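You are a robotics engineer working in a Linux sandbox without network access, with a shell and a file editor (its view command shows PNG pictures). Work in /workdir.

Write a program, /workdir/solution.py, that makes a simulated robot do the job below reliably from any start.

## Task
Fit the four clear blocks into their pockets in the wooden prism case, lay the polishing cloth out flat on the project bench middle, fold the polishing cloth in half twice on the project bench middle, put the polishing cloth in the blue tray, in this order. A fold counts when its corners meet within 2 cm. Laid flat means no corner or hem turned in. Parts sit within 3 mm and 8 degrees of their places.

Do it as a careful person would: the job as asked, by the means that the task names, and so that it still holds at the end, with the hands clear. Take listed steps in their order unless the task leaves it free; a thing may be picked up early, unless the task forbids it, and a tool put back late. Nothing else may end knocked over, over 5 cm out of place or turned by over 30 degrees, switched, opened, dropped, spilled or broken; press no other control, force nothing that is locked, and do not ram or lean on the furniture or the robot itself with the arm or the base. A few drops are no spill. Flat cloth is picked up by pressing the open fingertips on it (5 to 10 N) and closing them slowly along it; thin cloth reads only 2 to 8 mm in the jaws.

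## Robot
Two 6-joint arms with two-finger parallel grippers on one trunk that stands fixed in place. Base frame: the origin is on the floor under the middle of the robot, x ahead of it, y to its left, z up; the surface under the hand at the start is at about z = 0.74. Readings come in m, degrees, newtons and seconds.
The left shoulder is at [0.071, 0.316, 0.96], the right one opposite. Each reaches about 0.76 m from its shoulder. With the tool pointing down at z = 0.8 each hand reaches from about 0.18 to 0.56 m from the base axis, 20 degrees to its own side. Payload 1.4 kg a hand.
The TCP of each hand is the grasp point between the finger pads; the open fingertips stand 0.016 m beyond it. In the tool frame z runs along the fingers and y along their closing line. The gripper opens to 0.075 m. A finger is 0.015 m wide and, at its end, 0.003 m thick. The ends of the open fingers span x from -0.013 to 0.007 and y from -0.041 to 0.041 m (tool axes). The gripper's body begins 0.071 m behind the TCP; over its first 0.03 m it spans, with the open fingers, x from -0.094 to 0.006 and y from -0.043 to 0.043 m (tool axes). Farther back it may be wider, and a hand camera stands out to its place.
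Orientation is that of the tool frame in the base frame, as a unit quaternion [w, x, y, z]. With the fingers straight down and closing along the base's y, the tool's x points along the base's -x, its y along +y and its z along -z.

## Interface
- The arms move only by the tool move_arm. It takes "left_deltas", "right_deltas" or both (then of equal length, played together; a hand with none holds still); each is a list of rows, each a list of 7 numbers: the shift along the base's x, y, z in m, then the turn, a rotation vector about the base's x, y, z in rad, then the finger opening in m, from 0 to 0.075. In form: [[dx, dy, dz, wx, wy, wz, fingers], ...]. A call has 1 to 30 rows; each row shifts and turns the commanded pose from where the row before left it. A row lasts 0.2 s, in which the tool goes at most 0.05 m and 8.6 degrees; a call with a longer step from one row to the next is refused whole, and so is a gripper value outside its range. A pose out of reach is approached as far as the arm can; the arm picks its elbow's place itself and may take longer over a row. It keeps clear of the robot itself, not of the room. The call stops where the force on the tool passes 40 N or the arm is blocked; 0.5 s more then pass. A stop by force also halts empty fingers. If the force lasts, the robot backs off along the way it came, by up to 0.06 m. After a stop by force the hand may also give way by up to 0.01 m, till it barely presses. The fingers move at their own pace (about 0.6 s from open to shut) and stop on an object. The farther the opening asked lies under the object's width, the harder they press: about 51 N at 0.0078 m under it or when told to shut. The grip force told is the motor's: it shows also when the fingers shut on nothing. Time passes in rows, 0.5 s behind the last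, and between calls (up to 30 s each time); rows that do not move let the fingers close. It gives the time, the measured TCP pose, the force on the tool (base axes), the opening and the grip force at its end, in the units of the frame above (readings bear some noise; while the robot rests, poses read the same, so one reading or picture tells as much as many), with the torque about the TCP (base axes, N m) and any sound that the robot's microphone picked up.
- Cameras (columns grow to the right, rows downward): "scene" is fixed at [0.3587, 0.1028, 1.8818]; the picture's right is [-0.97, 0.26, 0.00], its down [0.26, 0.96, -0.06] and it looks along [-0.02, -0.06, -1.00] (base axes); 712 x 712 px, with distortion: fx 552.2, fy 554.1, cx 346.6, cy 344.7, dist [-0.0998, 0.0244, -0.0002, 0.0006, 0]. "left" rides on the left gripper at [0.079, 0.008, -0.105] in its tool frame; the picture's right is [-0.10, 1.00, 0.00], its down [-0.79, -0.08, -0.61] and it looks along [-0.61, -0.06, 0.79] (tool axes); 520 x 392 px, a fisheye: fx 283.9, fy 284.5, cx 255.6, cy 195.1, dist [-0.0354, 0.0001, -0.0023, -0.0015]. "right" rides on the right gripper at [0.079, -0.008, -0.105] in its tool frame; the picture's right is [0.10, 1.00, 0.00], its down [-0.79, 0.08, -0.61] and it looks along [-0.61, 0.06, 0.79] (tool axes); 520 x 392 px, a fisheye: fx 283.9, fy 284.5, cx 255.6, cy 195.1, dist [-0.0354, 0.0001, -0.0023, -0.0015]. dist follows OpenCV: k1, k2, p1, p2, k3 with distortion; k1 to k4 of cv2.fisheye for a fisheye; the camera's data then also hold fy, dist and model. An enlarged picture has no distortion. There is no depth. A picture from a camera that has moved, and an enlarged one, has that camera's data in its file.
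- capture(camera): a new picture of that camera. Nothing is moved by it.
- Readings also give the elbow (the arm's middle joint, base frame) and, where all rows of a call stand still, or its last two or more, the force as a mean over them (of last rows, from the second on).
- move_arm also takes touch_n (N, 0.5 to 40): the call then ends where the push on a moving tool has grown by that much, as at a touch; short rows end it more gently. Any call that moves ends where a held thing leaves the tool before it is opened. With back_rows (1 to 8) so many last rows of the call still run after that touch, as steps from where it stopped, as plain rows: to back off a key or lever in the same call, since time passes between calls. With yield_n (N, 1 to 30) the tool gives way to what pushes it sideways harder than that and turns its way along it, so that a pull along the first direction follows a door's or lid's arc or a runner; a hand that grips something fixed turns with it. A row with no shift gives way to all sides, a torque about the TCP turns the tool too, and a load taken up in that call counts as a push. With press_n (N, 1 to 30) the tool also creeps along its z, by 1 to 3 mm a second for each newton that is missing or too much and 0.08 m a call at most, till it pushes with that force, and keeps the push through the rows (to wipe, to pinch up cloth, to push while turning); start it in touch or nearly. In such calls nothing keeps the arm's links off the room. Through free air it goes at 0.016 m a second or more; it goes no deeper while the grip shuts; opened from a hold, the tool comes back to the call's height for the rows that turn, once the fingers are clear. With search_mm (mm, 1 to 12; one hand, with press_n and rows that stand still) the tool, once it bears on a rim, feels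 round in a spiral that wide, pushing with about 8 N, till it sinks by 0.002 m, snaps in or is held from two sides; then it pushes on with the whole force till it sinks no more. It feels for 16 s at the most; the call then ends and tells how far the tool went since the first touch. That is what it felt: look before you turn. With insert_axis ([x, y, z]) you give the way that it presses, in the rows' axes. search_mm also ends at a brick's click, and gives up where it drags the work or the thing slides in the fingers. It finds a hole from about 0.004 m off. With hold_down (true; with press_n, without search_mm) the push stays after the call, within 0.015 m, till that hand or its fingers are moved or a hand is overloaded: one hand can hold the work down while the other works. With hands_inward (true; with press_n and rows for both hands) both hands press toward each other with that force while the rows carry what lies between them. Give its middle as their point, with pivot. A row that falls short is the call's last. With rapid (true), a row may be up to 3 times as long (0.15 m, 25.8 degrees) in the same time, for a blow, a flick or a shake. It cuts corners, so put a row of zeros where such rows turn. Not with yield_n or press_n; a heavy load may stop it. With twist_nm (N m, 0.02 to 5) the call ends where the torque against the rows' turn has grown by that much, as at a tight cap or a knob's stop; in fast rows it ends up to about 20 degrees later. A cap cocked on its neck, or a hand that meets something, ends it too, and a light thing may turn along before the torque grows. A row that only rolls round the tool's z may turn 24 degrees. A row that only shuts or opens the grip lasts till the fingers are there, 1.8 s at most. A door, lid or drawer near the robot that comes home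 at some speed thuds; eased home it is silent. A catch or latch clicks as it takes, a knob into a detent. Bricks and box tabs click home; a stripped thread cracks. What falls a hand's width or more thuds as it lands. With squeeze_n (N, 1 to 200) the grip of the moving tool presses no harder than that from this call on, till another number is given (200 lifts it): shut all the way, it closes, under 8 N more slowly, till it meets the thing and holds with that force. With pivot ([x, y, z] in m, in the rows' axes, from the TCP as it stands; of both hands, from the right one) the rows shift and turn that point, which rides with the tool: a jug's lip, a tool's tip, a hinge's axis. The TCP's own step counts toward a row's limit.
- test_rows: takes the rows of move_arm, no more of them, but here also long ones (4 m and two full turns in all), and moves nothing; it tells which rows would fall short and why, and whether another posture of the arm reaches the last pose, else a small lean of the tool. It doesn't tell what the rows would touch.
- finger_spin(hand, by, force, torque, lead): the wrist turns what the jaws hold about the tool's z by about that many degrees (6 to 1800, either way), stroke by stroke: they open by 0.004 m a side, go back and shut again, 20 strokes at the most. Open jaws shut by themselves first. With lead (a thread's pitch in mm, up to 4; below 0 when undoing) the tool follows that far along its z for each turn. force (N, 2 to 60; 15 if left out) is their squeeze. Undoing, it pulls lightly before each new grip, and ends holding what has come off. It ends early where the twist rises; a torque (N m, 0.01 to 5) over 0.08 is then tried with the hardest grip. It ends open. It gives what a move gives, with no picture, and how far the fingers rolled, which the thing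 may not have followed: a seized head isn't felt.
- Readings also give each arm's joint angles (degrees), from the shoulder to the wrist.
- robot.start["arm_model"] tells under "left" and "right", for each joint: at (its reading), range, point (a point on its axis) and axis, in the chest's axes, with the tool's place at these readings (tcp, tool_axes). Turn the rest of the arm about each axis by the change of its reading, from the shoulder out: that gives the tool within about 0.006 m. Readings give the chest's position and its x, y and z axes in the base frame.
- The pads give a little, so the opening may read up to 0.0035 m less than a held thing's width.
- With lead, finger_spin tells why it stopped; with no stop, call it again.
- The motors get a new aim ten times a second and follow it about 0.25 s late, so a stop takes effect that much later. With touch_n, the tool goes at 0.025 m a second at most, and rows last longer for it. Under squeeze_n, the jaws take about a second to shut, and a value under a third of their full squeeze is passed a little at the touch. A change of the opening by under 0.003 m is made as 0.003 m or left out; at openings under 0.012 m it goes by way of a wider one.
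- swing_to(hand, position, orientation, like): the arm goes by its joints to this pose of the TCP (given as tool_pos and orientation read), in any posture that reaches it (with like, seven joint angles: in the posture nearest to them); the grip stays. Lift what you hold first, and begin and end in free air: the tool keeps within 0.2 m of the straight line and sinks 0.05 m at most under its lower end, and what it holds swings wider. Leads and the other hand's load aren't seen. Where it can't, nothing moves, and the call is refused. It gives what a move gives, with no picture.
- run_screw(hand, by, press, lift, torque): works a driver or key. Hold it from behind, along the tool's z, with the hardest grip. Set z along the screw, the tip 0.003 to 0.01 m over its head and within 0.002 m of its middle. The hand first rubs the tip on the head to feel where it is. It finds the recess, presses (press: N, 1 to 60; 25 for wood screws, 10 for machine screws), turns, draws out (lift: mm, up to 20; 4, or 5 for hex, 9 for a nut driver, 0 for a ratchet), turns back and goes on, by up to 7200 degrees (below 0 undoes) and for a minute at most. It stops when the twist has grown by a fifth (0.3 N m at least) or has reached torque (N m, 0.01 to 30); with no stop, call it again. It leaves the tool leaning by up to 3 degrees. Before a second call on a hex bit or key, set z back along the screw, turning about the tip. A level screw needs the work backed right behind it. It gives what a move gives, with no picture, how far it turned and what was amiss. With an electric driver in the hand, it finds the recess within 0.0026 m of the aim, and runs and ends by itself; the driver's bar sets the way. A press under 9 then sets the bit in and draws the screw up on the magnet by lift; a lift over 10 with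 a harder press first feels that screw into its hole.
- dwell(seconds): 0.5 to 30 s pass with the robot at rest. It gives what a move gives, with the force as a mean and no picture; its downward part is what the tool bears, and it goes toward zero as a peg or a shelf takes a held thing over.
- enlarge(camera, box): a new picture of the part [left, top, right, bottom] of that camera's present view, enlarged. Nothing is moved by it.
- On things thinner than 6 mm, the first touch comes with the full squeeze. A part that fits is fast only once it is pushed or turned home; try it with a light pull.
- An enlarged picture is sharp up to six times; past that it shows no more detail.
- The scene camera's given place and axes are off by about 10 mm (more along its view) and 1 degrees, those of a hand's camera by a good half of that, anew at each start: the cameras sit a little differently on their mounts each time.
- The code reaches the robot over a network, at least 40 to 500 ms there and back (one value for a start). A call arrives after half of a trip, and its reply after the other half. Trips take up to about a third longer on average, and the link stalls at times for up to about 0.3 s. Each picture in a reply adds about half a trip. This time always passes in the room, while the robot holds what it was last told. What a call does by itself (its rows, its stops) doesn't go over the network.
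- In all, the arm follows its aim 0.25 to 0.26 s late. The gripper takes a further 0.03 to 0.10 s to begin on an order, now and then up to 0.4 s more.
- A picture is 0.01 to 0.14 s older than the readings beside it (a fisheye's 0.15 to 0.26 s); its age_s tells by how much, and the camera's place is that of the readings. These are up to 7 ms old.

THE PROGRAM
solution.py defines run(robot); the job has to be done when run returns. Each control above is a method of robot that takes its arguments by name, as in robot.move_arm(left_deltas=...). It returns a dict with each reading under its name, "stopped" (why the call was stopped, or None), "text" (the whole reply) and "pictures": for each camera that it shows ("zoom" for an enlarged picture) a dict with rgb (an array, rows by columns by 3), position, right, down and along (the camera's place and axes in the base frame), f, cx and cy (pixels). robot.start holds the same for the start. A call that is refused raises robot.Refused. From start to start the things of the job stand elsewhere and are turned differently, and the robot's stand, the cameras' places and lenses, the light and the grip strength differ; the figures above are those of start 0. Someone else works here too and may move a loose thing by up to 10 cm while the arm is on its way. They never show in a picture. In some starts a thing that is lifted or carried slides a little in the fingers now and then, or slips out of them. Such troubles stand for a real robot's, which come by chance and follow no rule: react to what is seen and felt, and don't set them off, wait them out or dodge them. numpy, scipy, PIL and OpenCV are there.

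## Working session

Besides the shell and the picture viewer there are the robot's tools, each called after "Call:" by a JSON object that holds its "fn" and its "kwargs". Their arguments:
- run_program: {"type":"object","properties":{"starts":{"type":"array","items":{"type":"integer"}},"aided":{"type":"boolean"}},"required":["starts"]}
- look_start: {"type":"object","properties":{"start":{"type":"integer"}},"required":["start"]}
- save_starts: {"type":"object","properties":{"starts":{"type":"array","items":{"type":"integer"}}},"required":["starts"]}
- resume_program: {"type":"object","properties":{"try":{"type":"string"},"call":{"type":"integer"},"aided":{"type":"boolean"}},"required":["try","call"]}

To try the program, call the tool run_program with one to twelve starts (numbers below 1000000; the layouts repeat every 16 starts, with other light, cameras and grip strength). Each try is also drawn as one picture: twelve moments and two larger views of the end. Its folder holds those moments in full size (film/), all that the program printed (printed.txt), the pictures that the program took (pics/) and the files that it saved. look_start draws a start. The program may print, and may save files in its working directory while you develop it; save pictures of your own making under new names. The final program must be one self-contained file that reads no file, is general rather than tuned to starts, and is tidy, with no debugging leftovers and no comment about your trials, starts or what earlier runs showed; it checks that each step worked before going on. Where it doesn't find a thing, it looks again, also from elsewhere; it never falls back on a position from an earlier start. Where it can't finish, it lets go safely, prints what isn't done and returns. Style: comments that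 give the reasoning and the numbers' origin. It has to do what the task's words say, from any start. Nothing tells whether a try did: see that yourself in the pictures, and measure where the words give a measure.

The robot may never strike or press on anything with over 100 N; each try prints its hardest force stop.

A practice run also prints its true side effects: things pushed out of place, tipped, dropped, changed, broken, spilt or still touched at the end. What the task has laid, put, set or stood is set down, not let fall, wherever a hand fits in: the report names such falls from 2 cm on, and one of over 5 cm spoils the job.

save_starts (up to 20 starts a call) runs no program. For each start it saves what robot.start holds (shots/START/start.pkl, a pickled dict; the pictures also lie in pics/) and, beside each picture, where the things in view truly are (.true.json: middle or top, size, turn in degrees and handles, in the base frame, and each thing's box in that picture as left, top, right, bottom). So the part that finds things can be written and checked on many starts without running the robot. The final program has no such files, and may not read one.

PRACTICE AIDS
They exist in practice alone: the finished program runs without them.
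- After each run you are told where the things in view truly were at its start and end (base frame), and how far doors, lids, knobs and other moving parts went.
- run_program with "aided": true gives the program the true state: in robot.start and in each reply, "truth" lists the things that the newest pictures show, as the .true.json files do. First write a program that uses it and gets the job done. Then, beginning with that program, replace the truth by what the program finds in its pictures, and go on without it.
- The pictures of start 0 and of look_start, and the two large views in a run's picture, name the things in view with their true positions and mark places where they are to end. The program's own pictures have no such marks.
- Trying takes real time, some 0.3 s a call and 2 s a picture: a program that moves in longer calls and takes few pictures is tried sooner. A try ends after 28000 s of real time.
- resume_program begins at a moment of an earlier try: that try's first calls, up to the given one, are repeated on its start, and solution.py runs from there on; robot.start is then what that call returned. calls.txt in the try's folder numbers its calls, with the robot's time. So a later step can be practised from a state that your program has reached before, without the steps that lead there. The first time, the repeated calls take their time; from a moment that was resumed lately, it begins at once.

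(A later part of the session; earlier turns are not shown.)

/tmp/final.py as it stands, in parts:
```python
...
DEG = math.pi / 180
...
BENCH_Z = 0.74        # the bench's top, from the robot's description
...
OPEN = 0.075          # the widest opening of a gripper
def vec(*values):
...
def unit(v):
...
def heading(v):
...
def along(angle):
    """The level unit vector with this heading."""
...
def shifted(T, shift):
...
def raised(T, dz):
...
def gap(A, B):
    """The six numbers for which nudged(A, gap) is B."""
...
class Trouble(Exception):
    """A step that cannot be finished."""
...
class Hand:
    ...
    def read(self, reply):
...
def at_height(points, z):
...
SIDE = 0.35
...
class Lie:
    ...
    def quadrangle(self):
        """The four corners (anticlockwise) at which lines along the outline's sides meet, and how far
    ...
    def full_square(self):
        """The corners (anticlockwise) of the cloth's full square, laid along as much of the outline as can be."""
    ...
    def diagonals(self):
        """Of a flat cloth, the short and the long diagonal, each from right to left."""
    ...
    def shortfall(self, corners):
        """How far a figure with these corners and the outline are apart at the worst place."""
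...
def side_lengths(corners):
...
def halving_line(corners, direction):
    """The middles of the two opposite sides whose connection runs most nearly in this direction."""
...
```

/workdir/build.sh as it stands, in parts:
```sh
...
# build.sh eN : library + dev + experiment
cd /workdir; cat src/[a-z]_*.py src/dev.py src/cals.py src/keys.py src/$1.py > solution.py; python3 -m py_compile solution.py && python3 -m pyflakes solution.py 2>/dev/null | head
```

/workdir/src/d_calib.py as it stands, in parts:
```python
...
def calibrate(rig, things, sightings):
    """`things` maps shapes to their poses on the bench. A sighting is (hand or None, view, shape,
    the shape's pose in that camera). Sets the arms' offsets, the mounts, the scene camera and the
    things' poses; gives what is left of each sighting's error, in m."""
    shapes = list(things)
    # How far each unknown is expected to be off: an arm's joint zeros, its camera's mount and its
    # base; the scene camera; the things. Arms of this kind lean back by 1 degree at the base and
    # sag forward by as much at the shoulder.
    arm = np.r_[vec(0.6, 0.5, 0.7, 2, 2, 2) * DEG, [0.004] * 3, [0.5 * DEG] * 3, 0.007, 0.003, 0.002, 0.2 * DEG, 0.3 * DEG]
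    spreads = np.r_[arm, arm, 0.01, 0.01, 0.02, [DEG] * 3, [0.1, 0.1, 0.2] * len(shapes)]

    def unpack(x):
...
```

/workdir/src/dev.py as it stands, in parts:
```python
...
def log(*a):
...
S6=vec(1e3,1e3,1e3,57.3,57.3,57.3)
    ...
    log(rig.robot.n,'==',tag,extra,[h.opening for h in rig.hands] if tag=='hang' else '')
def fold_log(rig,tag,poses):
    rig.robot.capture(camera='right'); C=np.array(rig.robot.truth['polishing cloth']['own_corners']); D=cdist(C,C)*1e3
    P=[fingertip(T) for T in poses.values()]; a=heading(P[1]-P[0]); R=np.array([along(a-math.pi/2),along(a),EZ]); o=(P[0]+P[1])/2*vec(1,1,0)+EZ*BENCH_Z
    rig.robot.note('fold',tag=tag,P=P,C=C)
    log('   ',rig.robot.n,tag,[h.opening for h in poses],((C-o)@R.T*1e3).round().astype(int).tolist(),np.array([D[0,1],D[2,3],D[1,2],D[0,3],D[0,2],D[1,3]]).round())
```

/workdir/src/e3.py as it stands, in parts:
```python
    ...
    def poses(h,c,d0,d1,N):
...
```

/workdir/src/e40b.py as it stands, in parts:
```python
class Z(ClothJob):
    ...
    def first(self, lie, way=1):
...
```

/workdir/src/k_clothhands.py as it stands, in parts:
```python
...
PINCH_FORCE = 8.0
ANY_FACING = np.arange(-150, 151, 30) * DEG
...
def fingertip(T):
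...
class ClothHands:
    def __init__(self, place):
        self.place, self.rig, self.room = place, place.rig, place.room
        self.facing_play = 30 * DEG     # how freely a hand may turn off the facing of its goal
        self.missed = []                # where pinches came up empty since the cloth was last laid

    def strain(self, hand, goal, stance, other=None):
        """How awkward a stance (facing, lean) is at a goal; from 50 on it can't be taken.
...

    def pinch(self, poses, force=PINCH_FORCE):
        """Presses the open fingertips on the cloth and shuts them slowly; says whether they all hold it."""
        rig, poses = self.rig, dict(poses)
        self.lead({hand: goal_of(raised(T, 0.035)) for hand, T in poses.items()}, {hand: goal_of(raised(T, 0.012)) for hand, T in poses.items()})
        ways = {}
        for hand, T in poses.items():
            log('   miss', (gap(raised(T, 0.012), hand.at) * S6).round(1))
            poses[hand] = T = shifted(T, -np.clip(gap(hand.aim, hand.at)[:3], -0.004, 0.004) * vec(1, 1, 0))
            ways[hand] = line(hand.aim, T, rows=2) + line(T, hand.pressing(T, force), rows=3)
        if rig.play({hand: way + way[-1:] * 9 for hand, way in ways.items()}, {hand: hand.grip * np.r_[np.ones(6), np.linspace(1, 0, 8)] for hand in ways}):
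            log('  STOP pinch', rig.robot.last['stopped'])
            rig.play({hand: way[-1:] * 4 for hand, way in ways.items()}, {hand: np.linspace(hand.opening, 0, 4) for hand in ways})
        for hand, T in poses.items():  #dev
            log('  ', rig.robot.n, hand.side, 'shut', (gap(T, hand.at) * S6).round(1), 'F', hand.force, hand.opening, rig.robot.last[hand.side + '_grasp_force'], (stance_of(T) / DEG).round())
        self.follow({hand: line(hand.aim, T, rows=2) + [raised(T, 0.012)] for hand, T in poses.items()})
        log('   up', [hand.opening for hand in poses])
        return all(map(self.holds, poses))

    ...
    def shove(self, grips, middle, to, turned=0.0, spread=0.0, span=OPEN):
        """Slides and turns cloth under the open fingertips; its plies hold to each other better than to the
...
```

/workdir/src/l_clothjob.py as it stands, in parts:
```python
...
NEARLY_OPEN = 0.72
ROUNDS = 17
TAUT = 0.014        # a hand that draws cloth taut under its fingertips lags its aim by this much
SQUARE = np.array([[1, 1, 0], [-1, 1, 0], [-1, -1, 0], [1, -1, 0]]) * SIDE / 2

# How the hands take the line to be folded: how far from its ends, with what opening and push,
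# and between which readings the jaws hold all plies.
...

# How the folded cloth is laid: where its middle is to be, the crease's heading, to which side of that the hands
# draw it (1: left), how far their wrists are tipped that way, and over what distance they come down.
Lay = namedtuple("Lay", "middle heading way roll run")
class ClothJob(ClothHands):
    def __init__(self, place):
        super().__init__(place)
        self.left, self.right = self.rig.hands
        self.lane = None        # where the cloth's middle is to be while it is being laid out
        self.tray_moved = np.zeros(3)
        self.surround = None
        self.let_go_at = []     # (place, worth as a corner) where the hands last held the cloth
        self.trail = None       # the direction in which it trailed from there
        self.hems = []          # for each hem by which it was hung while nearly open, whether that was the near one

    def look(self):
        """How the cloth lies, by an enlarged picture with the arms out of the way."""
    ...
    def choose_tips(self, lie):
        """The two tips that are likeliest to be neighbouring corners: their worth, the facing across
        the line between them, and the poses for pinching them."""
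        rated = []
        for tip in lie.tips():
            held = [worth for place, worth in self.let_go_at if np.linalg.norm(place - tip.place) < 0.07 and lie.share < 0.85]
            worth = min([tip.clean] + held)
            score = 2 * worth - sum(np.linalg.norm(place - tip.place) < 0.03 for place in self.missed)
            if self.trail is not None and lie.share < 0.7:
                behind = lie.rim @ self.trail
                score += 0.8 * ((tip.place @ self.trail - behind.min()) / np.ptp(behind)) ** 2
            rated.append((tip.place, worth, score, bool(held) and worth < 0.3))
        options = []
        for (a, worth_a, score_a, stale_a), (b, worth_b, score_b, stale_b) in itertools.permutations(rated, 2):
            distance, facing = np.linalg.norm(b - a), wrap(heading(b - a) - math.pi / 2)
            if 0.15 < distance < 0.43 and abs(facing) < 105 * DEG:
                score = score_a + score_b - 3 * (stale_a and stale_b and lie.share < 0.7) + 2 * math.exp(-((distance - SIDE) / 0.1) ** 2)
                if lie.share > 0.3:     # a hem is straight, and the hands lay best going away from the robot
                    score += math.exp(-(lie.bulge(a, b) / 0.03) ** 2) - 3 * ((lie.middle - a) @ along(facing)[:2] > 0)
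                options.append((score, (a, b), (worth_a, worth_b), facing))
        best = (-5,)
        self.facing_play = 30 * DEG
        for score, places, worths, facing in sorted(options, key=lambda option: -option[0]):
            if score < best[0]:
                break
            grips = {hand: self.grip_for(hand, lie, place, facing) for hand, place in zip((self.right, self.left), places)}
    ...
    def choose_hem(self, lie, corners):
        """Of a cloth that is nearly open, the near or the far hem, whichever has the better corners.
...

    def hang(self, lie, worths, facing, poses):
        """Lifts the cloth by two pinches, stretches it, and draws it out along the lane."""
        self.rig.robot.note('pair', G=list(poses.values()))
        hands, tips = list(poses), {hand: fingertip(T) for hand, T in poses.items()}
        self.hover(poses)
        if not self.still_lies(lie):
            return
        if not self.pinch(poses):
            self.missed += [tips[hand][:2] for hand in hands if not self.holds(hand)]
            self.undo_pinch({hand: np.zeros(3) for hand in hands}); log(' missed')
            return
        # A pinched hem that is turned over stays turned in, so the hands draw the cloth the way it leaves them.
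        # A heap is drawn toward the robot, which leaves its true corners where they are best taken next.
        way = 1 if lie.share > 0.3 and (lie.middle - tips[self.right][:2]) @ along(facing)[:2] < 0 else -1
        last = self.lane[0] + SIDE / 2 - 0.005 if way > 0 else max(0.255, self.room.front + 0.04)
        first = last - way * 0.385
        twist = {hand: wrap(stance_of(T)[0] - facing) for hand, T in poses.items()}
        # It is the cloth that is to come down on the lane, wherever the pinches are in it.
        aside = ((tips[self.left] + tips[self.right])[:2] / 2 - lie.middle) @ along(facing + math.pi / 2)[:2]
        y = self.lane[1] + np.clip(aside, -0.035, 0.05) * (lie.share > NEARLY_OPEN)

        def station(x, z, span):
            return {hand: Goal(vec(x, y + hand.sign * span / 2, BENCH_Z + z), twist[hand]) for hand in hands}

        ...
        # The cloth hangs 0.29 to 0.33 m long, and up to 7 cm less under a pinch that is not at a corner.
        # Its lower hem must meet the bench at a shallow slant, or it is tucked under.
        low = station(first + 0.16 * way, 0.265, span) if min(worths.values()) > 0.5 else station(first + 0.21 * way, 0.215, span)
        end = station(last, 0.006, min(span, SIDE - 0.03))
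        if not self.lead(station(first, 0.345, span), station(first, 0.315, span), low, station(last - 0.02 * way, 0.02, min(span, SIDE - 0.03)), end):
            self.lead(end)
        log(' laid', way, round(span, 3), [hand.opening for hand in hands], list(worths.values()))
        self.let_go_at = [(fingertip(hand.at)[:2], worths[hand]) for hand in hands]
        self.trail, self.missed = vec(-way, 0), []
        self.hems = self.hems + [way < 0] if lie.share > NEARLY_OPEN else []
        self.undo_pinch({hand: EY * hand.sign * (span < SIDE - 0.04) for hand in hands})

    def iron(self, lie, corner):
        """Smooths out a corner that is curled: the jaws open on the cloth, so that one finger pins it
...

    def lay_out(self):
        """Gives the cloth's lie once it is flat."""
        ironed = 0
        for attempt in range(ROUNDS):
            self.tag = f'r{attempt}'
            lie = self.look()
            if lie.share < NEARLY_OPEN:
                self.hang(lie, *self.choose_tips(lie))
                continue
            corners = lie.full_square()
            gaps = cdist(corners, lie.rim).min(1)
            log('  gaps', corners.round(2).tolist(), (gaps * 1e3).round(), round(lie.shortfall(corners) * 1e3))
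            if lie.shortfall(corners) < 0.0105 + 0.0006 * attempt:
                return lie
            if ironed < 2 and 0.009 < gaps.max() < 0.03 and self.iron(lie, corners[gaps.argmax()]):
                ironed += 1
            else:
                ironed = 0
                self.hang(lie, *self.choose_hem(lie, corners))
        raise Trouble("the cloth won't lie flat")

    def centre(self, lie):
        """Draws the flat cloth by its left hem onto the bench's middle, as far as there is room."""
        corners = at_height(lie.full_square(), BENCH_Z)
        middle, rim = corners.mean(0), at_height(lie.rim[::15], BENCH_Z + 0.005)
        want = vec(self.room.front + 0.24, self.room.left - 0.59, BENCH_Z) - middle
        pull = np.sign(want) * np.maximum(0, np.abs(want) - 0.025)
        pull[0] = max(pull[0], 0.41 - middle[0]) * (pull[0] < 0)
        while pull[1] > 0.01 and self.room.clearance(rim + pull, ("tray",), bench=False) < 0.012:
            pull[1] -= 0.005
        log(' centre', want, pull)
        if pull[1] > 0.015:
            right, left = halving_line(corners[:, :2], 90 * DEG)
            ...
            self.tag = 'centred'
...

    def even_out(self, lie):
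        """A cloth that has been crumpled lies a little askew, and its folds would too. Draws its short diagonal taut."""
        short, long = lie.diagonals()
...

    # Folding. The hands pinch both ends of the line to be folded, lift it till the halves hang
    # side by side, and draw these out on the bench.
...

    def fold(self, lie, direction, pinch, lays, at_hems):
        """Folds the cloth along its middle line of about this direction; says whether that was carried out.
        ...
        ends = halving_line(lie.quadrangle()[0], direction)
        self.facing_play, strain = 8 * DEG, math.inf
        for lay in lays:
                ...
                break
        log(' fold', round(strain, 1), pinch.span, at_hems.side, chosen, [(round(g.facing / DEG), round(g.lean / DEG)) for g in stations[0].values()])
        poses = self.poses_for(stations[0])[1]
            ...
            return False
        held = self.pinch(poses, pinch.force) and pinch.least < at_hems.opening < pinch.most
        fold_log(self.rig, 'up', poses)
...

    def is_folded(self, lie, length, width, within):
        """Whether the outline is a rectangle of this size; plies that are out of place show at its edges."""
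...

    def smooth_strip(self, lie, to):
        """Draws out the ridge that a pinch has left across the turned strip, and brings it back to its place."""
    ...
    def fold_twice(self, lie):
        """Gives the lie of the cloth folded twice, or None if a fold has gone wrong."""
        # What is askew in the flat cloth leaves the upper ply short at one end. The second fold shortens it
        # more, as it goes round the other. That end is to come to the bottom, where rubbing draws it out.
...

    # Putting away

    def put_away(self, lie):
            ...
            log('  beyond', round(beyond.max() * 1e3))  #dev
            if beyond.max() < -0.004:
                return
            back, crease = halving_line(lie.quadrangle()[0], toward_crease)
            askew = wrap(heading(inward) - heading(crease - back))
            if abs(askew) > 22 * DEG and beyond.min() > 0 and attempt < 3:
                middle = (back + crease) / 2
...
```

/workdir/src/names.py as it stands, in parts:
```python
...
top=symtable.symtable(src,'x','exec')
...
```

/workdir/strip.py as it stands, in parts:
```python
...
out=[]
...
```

```bash
cd /workdir; python3 - <<'EOF'
def sub(f,a,b):
    s=open('src/'+f).read(); assert s.count(a)==1,(f,a,s.count(a)); open('src/'+f,'w').write(s.replace(a,b))
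def between(f,a,b,new):
    s=open('src/'+f).read(); i=s.index(a); j=s.index(b,i); open('src/'+f,'w').write(s[:i]+new+s[j:])
sub('d_calib.py','''things' poses; gives what is left of each sighting's error, in m."""''','''things' poses."""''')
K='k_clothhands.py'; L='l_clothjob.py'
sub(K,'''        self.missed = []                # where pinches came up empty since the cloth was last laid
''','''        self.missed = []                # where pinches came up empty since the cloth was last laid
        self.bench_felt = {hand: [] for hand in self.rig.hands}     # how far over the bench each pinch seemed to end
''')
sub(K,'''    def pinch(self, poses, force=PINCH_FORCE):''','''    def feel_bench(self, hand, T):
        """The cameras tell an arm's height only to about 6 mm. Fingertips that press on the cloth at T tell
        it to 1 mm, unless it lies in a thick heap there; so the median of all pinches counts."""
        felt = self.bench_felt[hand]
        allowed_for = np.median(felt or [0])
        felt.append(fingertip(hand.at)[2] - fingertip(T)[2] + allowed_for)
        change = allowed_for - np.median(felt)
        hand.base, hand.aim = raised(hand.base, change), raised(hand.aim, change)

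    def pinch(self, poses, force=PINCH_FORCE):''')
sub(K,'''{hand: np.linspace(hand.opening, 0, 4) for hand in ways})
''','''{hand: np.linspace(hand.opening, 0, 4) for hand in ways})
        else:
            for hand, T in poses.items():
                log('   felt', hand.side, (gap(T, hand.at) * S6).round(1))
                self.feel_bench(hand, T)
''')
sub(L,'''ROUNDS = 17
''','''ROUNDS = 26         # how often the cloth is handled in all; a fresh start after a crooked fold may take 8
''')
between(L,"# How the hands take the line to be folded","# How the folded cloth is laid",'''# How the hands take the line to be folded: how far from its ends, with what opening and push, between which
# readings the jaws hold all plies and nothing jams, and how far the left end is put off the true middle.
# In the second fold the outer ply goes round the inner one, and at the far end, which was the left one, its
# corner comes out about 19 mm short and 10 mm wide. The first fold's bias takes 5 and 10 mm off these.
Pinch = namedtuple("Pinch", "inset span force least most bias")
ONE_PLY = Pinch(0.012, 0.043, 10.0, 0.0014, OPEN, 0.005)
TWO_PLIES = Pinch(0.016, 0.054, 15.0, 0.00205, 0.0036, 0.0)

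''')
sub(L,'''        self.trail = None       # the direction in which it trailed from there
''','''        self.trail = None       # the direction in which it trailed from there
        self.span = 0.0         # how far apart the hands were when it was taut
        self.rounds = ROUNDS
''')
sub(L,"np.linalg.norm(place - tip.place) < 0.03 for place in self.missed","np.linalg.norm(place - tip.place) < 0.055 for place in self.missed")
sub(L,'''                if lie.share > 0.3:     # a hem''','''                # Pinches in a hem are 0.3 m apart at most. What stretched farther was a diagonal, and still lies across the lane.
                score -= 5 * (self.span > 0.33 and abs(facing) < 25 * DEG)
                if lie.share > 0.3:     # a hem''')
sub(L,'''    def hang(self, lie, worths, facing, poses):
        """Lifts the cloth by two pinches, stretches it, and draws it out along the lane."""''','''    def hang(self, lie, worths, facing, poses, turn_over=False):
        """Lifts the cloth by two pinches, stretches it, and draws it out along the lane."""''')
sub(L,'''        last = self.lane[0] + SIDE / 2 - 0.005 if way > 0 else max(0.255, self.room.front + 0.04)
''','''        way = -way if turn_over else way
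        last = self.lane[0] + SIDE / 2 - 0.005 if way > 0 else max(0.266, self.room.front + 0.04)
''')
sub(L,'''        self.trail, self.missed = vec(-way, 0), []
        self.hems = self.hems + [way < 0] if lie.share > NEARLY_OPEN else []
''','''        self.trail, self.span, self.missed = vec(-way, 0), span, []
        self.hems = self.hems + [way < 0] if lie.share > NEARLY_OPEN and not turn_over else []
''')
between(L,"    def lay_out(self):","    def centre(self, lie):",'''    def even_out(self, lie, allowed):
        """A cloth that has been crumpled lies a little askew, and its folds would too. Draws the short
        diagonal taut if it lacks more than `allowed`; says whether it did."""
        short, long = lie.diagonals()
        middle, lack = at_height([lie.middle], BENCH_Z)[0], np.linalg.norm(long) - np.linalg.norm(short)
        log(' askew', round(lack * 1e3, 1), short.round(2))
        if lack > allowed:
            self.shove({hand: (middle + unit(short) * hand.sign * 0.175, ANY_FACING) for hand in (self.right, self.left)},
                       middle, middle, spread=min(lack, 0.03) / 2 + TAUT, span=0.05)
        return lack > allowed

    def lay_out(self):
        """Gives the cloth's lie once it is flat."""
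        evened, ironed, self.hems = False, [], []
        for attempt in range(self.rounds):
            self.rounds -= 1
            self.tag = f'r{attempt}'
            lie = self.look()
            if lie.share < NEARLY_OPEN:
                self.hang(lie, *self.choose_tips(lie))
                continue
            corners = lie.full_square()
            gaps = cdist(corners, lie.rim).min(1)
            worst = corners[gaps.argmax()]
            log('  gaps', corners.round(2).tolist(), (gaps * 1e3).round(), round(lie.shortfall(corners) * 1e3))
            if lie.shortfall(corners) < min(0.02, 0.0105 + 0.0006 * attempt):
                return lie
            if 0.009 < gaps.max() < 0.03 and not evened and self.even_out(lie, 0.009):
                evened = True
            elif 0.009 < gaps.max() < 0.03 and all(np.linalg.norm(worst - done) > 0.05 for done in ironed) and self.iron(lie, worst):
                ironed.append(worst)
            else:
                # A corner that stays tucked under can be smoothed out only when it is on top.
                self.hang(lie, *self.choose_hem(lie, corners), turn_over=len(self.hems) >= 4 and gaps.max() > 0.022)
                evened, ironed = False, []
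        raise Trouble("the cloth won't lie flat")

''')
between(L,'''    def even_out(self, lie):
''',"    # Folding. The hands","")
between(L,"    def fold(self, lie, direction","        self.facing_play, strain = 8",'''    def fold(self, lie, direction, pinch, lays):
        """Folds the cloth along its middle line of about this direction; says whether that was carried out."""
        right, left = halving_line(lie.quadrangle()[0], direction)
        ends = right, left + pinch.bias * along(direction - math.pi / 2)
''')
sub(L,"pinch.span, at_hems.side, chosen","pinch.span, chosen")
sub(L,"and pinch.least < at_hems.opening < pinch.most","and all(pinch.least < hand.opening < pinch.most for hand in poses)")
between(L,"    def is_folded(","    def smooth_strip(",'''    def is_folded(self, lie, times, slack=0.0):
        """Plies whose corners are 2 cm apart widen the outline by half of that, or leave a notch in it.
        Folded well, its sides measure 0.177 m, or twice that."""
        corners, flaw = lie.quadrangle()
        sides = np.sort(side_lengths(corners)) / ((1, 1, 2, 2) if times == 1 else 1)
        return flaw < 0.0115 + 0.002 * times + slack and np.abs(sides - 0.177).max() < 0.0115 + slack

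    def will_do(self, lie, times):
        """A crooked fold is made anew while there are rounds enough left for that."""
        return self.is_folded(lie, times, 0.0 if self.rounds >= 8 else 0.025)

    def turn_strip(self, lie, to):
        """The hands lay a fold best toward the robot, so the cloth is given a quarter turn after the first."""
        right, left = halving_line(lie.quadrangle()[0], 90 * DEG)
        middle, axis = (right + left) / 2, heading(left - right)
        self.shove({hand: (middle + along(axis) * hand.sign * 0.115, ANY_FACING) for hand in (self.right, self.left)},
                   middle, to, 5 * DEG - axis)
        self.tag = 'turned'
        return self.look()

''')
between(L,'''        # What is askew in the flat cloth''',"    # Putting away",'''        if self.even_out(lie, 0.003):
            self.tag = 'evened'
            lie = self.look()
        lays = [Lay(vec(0.42, lie.middle[1], BENCH_Z), 90 * DEG, 1, roll * DEG, 0.24) for roll in (30, 20)]
        y = np.clip(0.11, lie.middle[1] - 0.05, lie.middle[1]) - 0.02
        if not self.fold(lie, 90 * DEG, ONE_PLY, lays):
            return None
        self.tag = 'fold1'
        lie = self.look()
        if not self.will_do(lie, 1):
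            return None
        to = vec(max(0.43, self.room.front + 0.19), y, BENCH_Z)
        lie = self.turn_strip(lie, to)
        lays = [Lay(vec(x, y, BENCH_Z), angle * DEG, 1, roll * DEG, 0.22) for roll in (32, 24) for angle in (100, 90) for x in (0.41, 0.39)]
        # Which way the cloth buckles between the jaws goes by their span, so each attempt has another.
        for attempt, span in enumerate((0.054, 0.05, 0.058, 0.047, 0.056, 0.052)):
            pinch = TWO_PLIES._replace(span=span, most=TWO_PLIES.most + 0.0016 * (attempt > 2))
            folded = self.fold(lie, 105 * DEG, pinch, lays)
            self.tag = 'fold2' if folded else 'turned'
            lie = self.look()
            if folded:
                return lie if self.will_do(lie, 2) else None
            lie = self.smooth_strip(lie, to)
            self.rounds -= 1
        return None

    def lay_out_and_fold(self):
        """Gives the lie of the folded cloth."""
        while self.rounds > 0:
            lie = self.fold_twice(self.centre(self.lay_out()))
            if lie:
                if not self.is_folded(lie, 2):
                    print("The folded cloth's corners may be over 2 cm apart.")
                return lie
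            self.rounds -= 2
        raise Trouble("the folds come out crooked")

''')
sub(L,'''            if beyond.max() < -0.004:
                return
''','''            if beyond.max() < -0.004:
                if not self.is_folded(lie, 2, 0.012):
                    print("The cloth is in the tray, but its plies have shifted.")
                return
''')
# the dev logs must also work without the truth
s=open('src/dev.py').read()
s=s.replace("def fold_log(rig,tag,poses):\n","def fold_log(rig,tag,poses):\n    if 'polishing cloth' not in rig.robot.truth: return log('   ',rig.robot.n,tag,[h.opening for h in poses])\n")
open('src/dev.py','w').write(s)
EOF
./build.sh e50; cat src/e50.py | head -30; python3 strip.py /tmp/final.py; python3 src/names.py /tmp/final.py; sed -n '/def lay_out(self)/,/def fold_way/p' src/l_clothjob.py | tail -32
```

```text
_final_run=run
def run(robot): _final_run(Rec(robot))
2590 lines; longest 156
unused globals ['run', 'top_of']
methods never used []
attrs stored never read []
attrs read never defined ['FLOOR', 'FOAM', 'FRAME', 'POCKETS']
                evened = True
            elif 0.009 < gaps.max() < 0.03 and all(np.linalg.norm(worst - done) > 0.05 for done in ironed) and self.iron(lie, worst):
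                ironed.append(worst)
            else:
                # A corner that stays tucked under can be smoothed out only when it is on top.
                self.hang(lie, *self.choose_hem(lie, corners), turn_over=len(self.hems) >= 4 and gaps.max() > 0.022)
                evened, ironed = False, []
        raise Trouble("the cloth won't lie flat")

    def centre(self, lie):
        """Draws the flat cloth by its left hem onto the bench's middle, as far as there is room."""
        corners = at_height(lie.full_square(), BENCH_Z)
        middle, rim = corners.mean(0), at_height(lie.rim[::15], BENCH_Z + 0.005)
        want = vec(self.room.front + 0.24, self.room.left - 0.59, BENCH_Z) - middle
        pull = np.sign(want) * np.maximum(0, np.abs(want) - 0.025)
        pull[0] = max(pull[0], 0.41 - middle[0]) * (pull[0] < 0)
        while pull[1] > 0.01 and self.room.clearance(rim + pull, ("tray",), bench=False) < 0.012:
            pull[1] -= 0.005
        log(' centre', want, pull)
        if pull[1] > 0.015:
            right, left = halving_line(corners[:, :2], 90 * DEG)
            facing = heading(left - right)
            hem = left - along(facing) * 0.018 + along(facing + math.pi / 2) * np.clip(-pull[0] / pull[1], 0, 0.6) * SIDE / 2
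            self.shove({self.left: (hem, [facing - math.pi])}, middle, middle + pull)
            self.tag = 'centred'
            return self.look()
        return lie

    # Folding. The hands pinch both ends of the line to be folded, lift it till the halves hang
    # side by side, and draw these out on the bench.

    def fold_way(self, ends, pinch, lay):
```

```bash
cd /workdir && wc -l solution.py && python3 -m py_compile solution.py && grep -n "ROUNDS" solution.py | head
```

```text
2733 solution.py
2182:ROUNDS = 26         # how often the cloth is handled in all; a fresh start after a crooked fold may take 8
2209:        self.rounds = ROUNDS
```

Call:
{"fn": "run_program", "kwargs": {"starts": [32,34,40,42,46,37]}}

```text
start 32: the program ran to its end; ended at 1671 s after 641 calls; force stops 1, the hardest at 40 N; side effects: none; picture: runs/070_start32/film.png
truly, at the start (base frame, m): wooden prism case middle [0.608, 0.378, 0.75], turned 172.0 degrees; triangular prism middle [0.346, 0.395, 0.765], turned -70.0 degrees; half-round block middle [0.266, 0.523, 0.754], turned -86.0 degrees; oblong block middle [0.436, 0.367, 0.765], turned -126.0 degrees; round block middle [0.458, 0.475, 0.759], turned -96.0 degrees; polishing cloth middle [0.446, 0.063, 0.764], its own corners [[0.435, 0.18, 0.741], [0.477, 0.101, 0.741], [0.435, -0.082, 0.741], [0.411, 0.116, 0.776]], 17% lying open; cloth tray top [0.451, -0.242, 0.744], turned -96.0 degrees; prism board middle [0.369, 0.438, 0.746], turned -90.0 degrees; blue tray middle [0.451, -0.242, 0.752], turned -96.0 degrees
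truly, at the end (base frame, m): wooden prism case middle [0.604, 0.376, 0.75], turned 174.0 degrees; triangular prism middle [0.649, 0.343, 0.761], turned -66.0 degrees; half-round block middle [0.558, 0.342, 0.761], turned 174.0 degrees; oblong block middle [0.65, 0.406, 0.761], turned 173.0 degrees; round block middle [0.566, 0.414, 0.761], turned -93.0 degrees; polishing cloth middle [0.456, -0.237, 0.747], its own corners [[0.56, -0.204, 0.747], [0.563, -0.175, 0.745], [0.563, -0.169, 0.747], [0.541, -0.161, 0.747]], 27% lying open; project bench middle top [0.49, 0.108, 0.74], turned -90.0 degrees; cloth tray top [0.454, -0.24, 0.744], turned -98.0 degrees; prism board middle [0.369, 0.438, 0.746], turned -90.0 degrees
The folded cloth's corners may be over 2 cm apart.

start 34: the program ran to its end; ended at 862 s after 389 calls; force stops 0; side effects: none; picture: runs/070_start34/film.png
truly, at the start (base frame, m): wooden prism case middle [0.528, 0.671, 0.75], turned -106.0 degrees; triangular prism middle [0.285, 0.493, 0.765], turned -63.0 degrees; half-round block middle [0.293, 0.572, 0.765], turned 27.0 degrees; oblong block middle [0.346, 0.498, 0.765], turned -91.0 degrees; round block middle [0.369, 0.593, 0.765], turned 111.0 degrees; polishing cloth middle [0.396, 0.213, 0.764], its own corners [[0.385, 0.33, 0.741], [0.427, 0.251, 0.741], [0.385, 0.068, 0.741], [0.361, 0.266, 0.776]], 17% lying open; project bench middle top [0.44, 0.258, 0.74], turned -90.0 degrees; cloth tray top [0.411, -0.144, 0.744], turned -91.0 degrees; blue tray middle [0.411, -0.144, 0.752], turned -91.0 degrees; prism board middle [0.303, 0.538, 0.746], turned -83.0 degrees
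truly, at the end (base frame, m): wooden prism case middle [0.519, 0.66, 0.75], turned -106.0 degrees; triangular prism middle [0.568, 0.69, 0.761], turned -106.0 degrees; half-round block middle [0.347, 0.538, 0.753], turned -124.0 degrees; oblong block middle [0.497, 0.711, 0.761], turned -106.0 degrees; round block middle [0.476, 0.629, 0.761], turned 97.0 degrees; polishing cloth middle [0.396, 0.213, 0.764], its own corners [[0.385, 0.33, 0.741], [0.427, 0.251, 0.741], [0.385, 0.068, 0.741], [0.361, 0.266, 0.776]], 17% lying open; project bench middle top [0.44, 0.258, 0.74], turned -90.0 degrees; cloth tray top [0.411, -0.144, 0.744], turned -91.0 degrees; prism board middle [0.243, 0.542, 0.745], turned -90.0 degrees
Stopped, as these blocks aren't in their pockets: half-round. Not done: fit the blocks into the case; lay out the cloth and fold it twice; put the cloth in the tray.

start 40: the program ran to its end; ended at 595 s after 333 calls; force stops 0; side effects: none; picture: runs/070_start40/film.png
truly, at the start (base frame, m): wooden prism case middle [0.476, 0.53, 0.75], turned -94.0 degrees; triangular prism middle [0.239, 0.483, 0.76], turned -5.0 degrees; half-round block middle [0.273, 0.611, 0.765], turned -44.0 degrees; oblong block middle [0.331, 0.521, 0.765], turned -25.0 degrees; round block middle [0.309, 0.675, 0.765], turned -82.0 degrees; polishing cloth middle [0.346, 0.213, 0.764], its own corners [[0.335, 0.33, 0.741], [0.377, 0.251, 0.741], [0.335, 0.068, 0.741], [0.311, 0.266, 0.776]], 17% lying open; project bench middle top [0.39, 0.258, 0.74], turned -90.0 degrees; cloth tray top [0.331, -0.141, 0.744], turned -101.0 degrees; prism board middle [0.269, 0.588, 0.746], turned -90.0 degrees; blue tray middle [0.331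, -0.141, 0.752], turned -101.0 degrees
truly, at the end (base frame, m): wooden prism case middle [0.475, 0.531, 0.75], turned -94.0 degrees; triangular prism middle [0.239, 0.483, 0.76], turned -5.0 degrees; half-round block middle [0.51, 0.486, 0.761], turned -93.0 degrees; oblong block middle [0.441, 0.575, 0.761], turned 86.0 degrees; round block middle [0.309, 0.675, 0.765], turned -82.0 degrees; polishing cloth middle [0.346, 0.213, 0.764], its own corners [[0.335, 0.33, 0.741], [0.377, 0.251, 0.741], [0.335, 0.068, 0.741], [0.311, 0.266, 0.776]], 17% lying open; project bench middle top [0.39, 0.258, 0.74], turned -90.0 degrees; cloth tray top [0.331, -0.141, 0.744], turned -101.0 degrees; prism board middle [0.269, 0.588, 0.746], turned -90.0 degrees
Stopped, as these blocks aren't in their pockets: triangle, round. Not done: fit the blocks into the case; lay out the cloth and fold it twice; put the cloth in the tray.

start 42: the program ran to its end; ended at 945 s after 385 calls; force stops 0; side effects: none; picture: runs/070_start42/film.png
truly, at the start (base frame, m): wooden prism case middle [0.568, 0.445, 0.75], turned -100.0 degrees; triangular prism middle [0.346, 0.395, 0.765], turned -70.0 degrees; half-round block middle [0.263, 0.474, 0.754], turned -98.0 degrees; oblong block middle [0.439, 0.54, 0.762], turned -99.0 degrees; round block middle [0.36, 0.483, 0.765], turned 114.0 degrees; polishing cloth middle [0.446, 0.065, 0.765], its own corners [[0.435, 0.18, 0.741], [0.478, 0.101, 0.741], [0.422, -0.059, 0.752], [0.41, 0.115, 0.773]], 16% lying open; project bench middle top [0.49, 0.108, 0.74], turned -90.0 degrees; cloth tray top [0.417, -0.199, 0.744], turned -93.0 degrees; prism board middle [0.369, 0.438, 0.746], turned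 -90.0 degrees; blue tray middle [0.417, -0.199, 0.752], turned -93.0 degrees
truly, at the end (base frame, m): wooden prism case middle [0.56, 0.443, 0.75], turned -101.0 degrees; triangular prism middle [0.604, 0.476, 0.761], turned -101.0 degrees; half-round block middle [0.587, 0.395, 0.764], turned 79.0 degrees; oblong block middle [0.532, 0.491, 0.761], turned -101.0 degrees; round block middle [0.518, 0.409, 0.761], turned 116.0 degrees; polishing cloth middle [0.388, -0.009, 0.762], its own corners [[0.459, -0.065, 0.741], [0.447, -0.052, 0.762], [0.386, -0.065, 0.742], [0.423, -0.067, 0.74]], 16% lying open; project bench middle top [0.49, 0.108, 0.74], turned -90.0 degrees; cloth tray top [0.42, -0.197, 0.744], turned -93.0 degrees; prism board middle [0.369, 0.438, 0.746], turned -90.0 degrees
Stopped, as no two corners of the cloth can be reached. Not done: lay out the cloth and fold it twice; put the cloth in the tray.

start 46: the program ran to its end; ended at 1736 s after 572 calls; force stops 1, the hardest at 40 N; side effects: none; picture: runs/070_start46/film.png
truly, at the start (base frame, m): wooden prism case middle [0.447, 0.531, 0.75], turned -87.0 degrees; triangular prism middle [0.238, 0.483, 0.765], turned 103.0 degrees; half-round block middle [0.208, 0.563, 0.765], turned 152.0 degrees; oblong block middle [0.318, 0.485, 0.765], turned 51.0 degrees; round block middle [0.313, 0.565, 0.765], turned 71.0 degrees; polishing cloth middle [0.346, 0.163, 0.764], its own corners [[0.335, 0.28, 0.741], [0.377, 0.201, 0.741], [0.335, 0.018, 0.741], [0.311, 0.216, 0.776]], 17% lying open; project bench middle top [0.39, 0.208, 0.74], turned -90.0 degrees; cloth tray top [0.317, -0.178, 0.744], turned -90.0 degrees; prism board middle [0.266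, 0.517, 0.746], turned -95.0 degrees; blue tray middle [0.317, -0.178, 0.752], turned -90.0 degrees
truly, at the end (base frame, m): wooden prism case middle [0.445, 0.53, 0.75], turned -87.0 degrees; triangular prism middle [0.469, 0.565, 0.761], turned 153.0 degrees; half-round block middle [0.484, 0.488, 0.761], turned -87.0 degrees; oblong block middle [0.406, 0.569, 0.761], turned 93.0 degrees; round block middle [0.412, 0.486, 0.761], turned 48.0 degrees; polishing cloth middle [0.325, -0.175, 0.749], its own corners [[0.411, -0.079, 0.745], [0.41, -0.081, 0.745], [0.442, -0.162, 0.745], [0.399, -0.093, 0.751]], 27% lying open; project bench middle top [0.39, 0.208, 0.74], turned -90.0 degrees; cloth tray top [0.317, -0.176, 0.744], turned -91.0 degrees; prism board middle [0.266, 0.517, 0.746], turned -95.0 degrees; blue tray middle [0.317, -0.176, 0.752], turned -91.0 degrees
The folded cloth's corners may be over 2 cm apart.
The cloth is in the tray, but its plies have shifted.

start 37: the program ran to its end; ended at 2045 s after 642 calls; force stops 0; side effects: none; picture: runs/070_start37/film.png
truly, at the start (base frame, m): wooden prism case middle [0.569, 0.393, 0.75], turned -80.0 degrees; triangular prism middle [0.347, 0.398, 0.765], turned -70.0 degrees; half-round block middle [0.286, 0.491, 0.761], turned 172.0 degrees; oblong block middle [0.436, 0.389, 0.765], turned -114.0 degrees; round block middle [0.377, 0.498, 0.765], turned 6.0 degrees; polishing cloth middle [0.446, 0.064, 0.765], its own corners [[0.435, 0.18, 0.741], [0.478, 0.1, 0.741], [0.422, -0.05, 0.749], [0.41, 0.113, 0.775]], 16% lying open; project bench middle top [0.49, 0.108, 0.74], turned -90.0 degrees; cloth tray top [0.425, -0.159, 0.744], turned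 -96.0 degrees; prism board middle [0.37, 0.44, 0.746], turned -90.0 degrees; blue tray middle [0.425, -0.159, 0.752], turned -96.0 degrees
truly, at the end (base frame, m): wooden prism case middle [0.547, 0.443, 0.75], turned -82.0 degrees; triangular prism middle [0.577, 0.491, 0.761], turned -82.0 degrees; half-round block middle [0.591, 0.407, 0.761], turned -79.0 degrees; oblong block middle [0.506, 0.479, 0.761], turned -82.0 degrees; round block middle [0.519, 0.396, 0.761], turned -13.0 degrees; polishing cloth middle [0.435, -0.144, 0.747], its own corners [[0.526, -0.065, 0.75], [0.526, -0.085, 0.761], [0.531, -0.069, 0.745], [0.52, -0.063, 0.747]], 26% lying open; project bench middle top [0.49, 0.108, 0.74], turned -90.0 degrees; cloth tray top [0.426, -0.154, 0.744], turned -96.0 degrees; prism board middle [0.37, 0.44, 0.746], turned -90.0 degrees
The folded cloth's corners may be over 2 cm apart.
```

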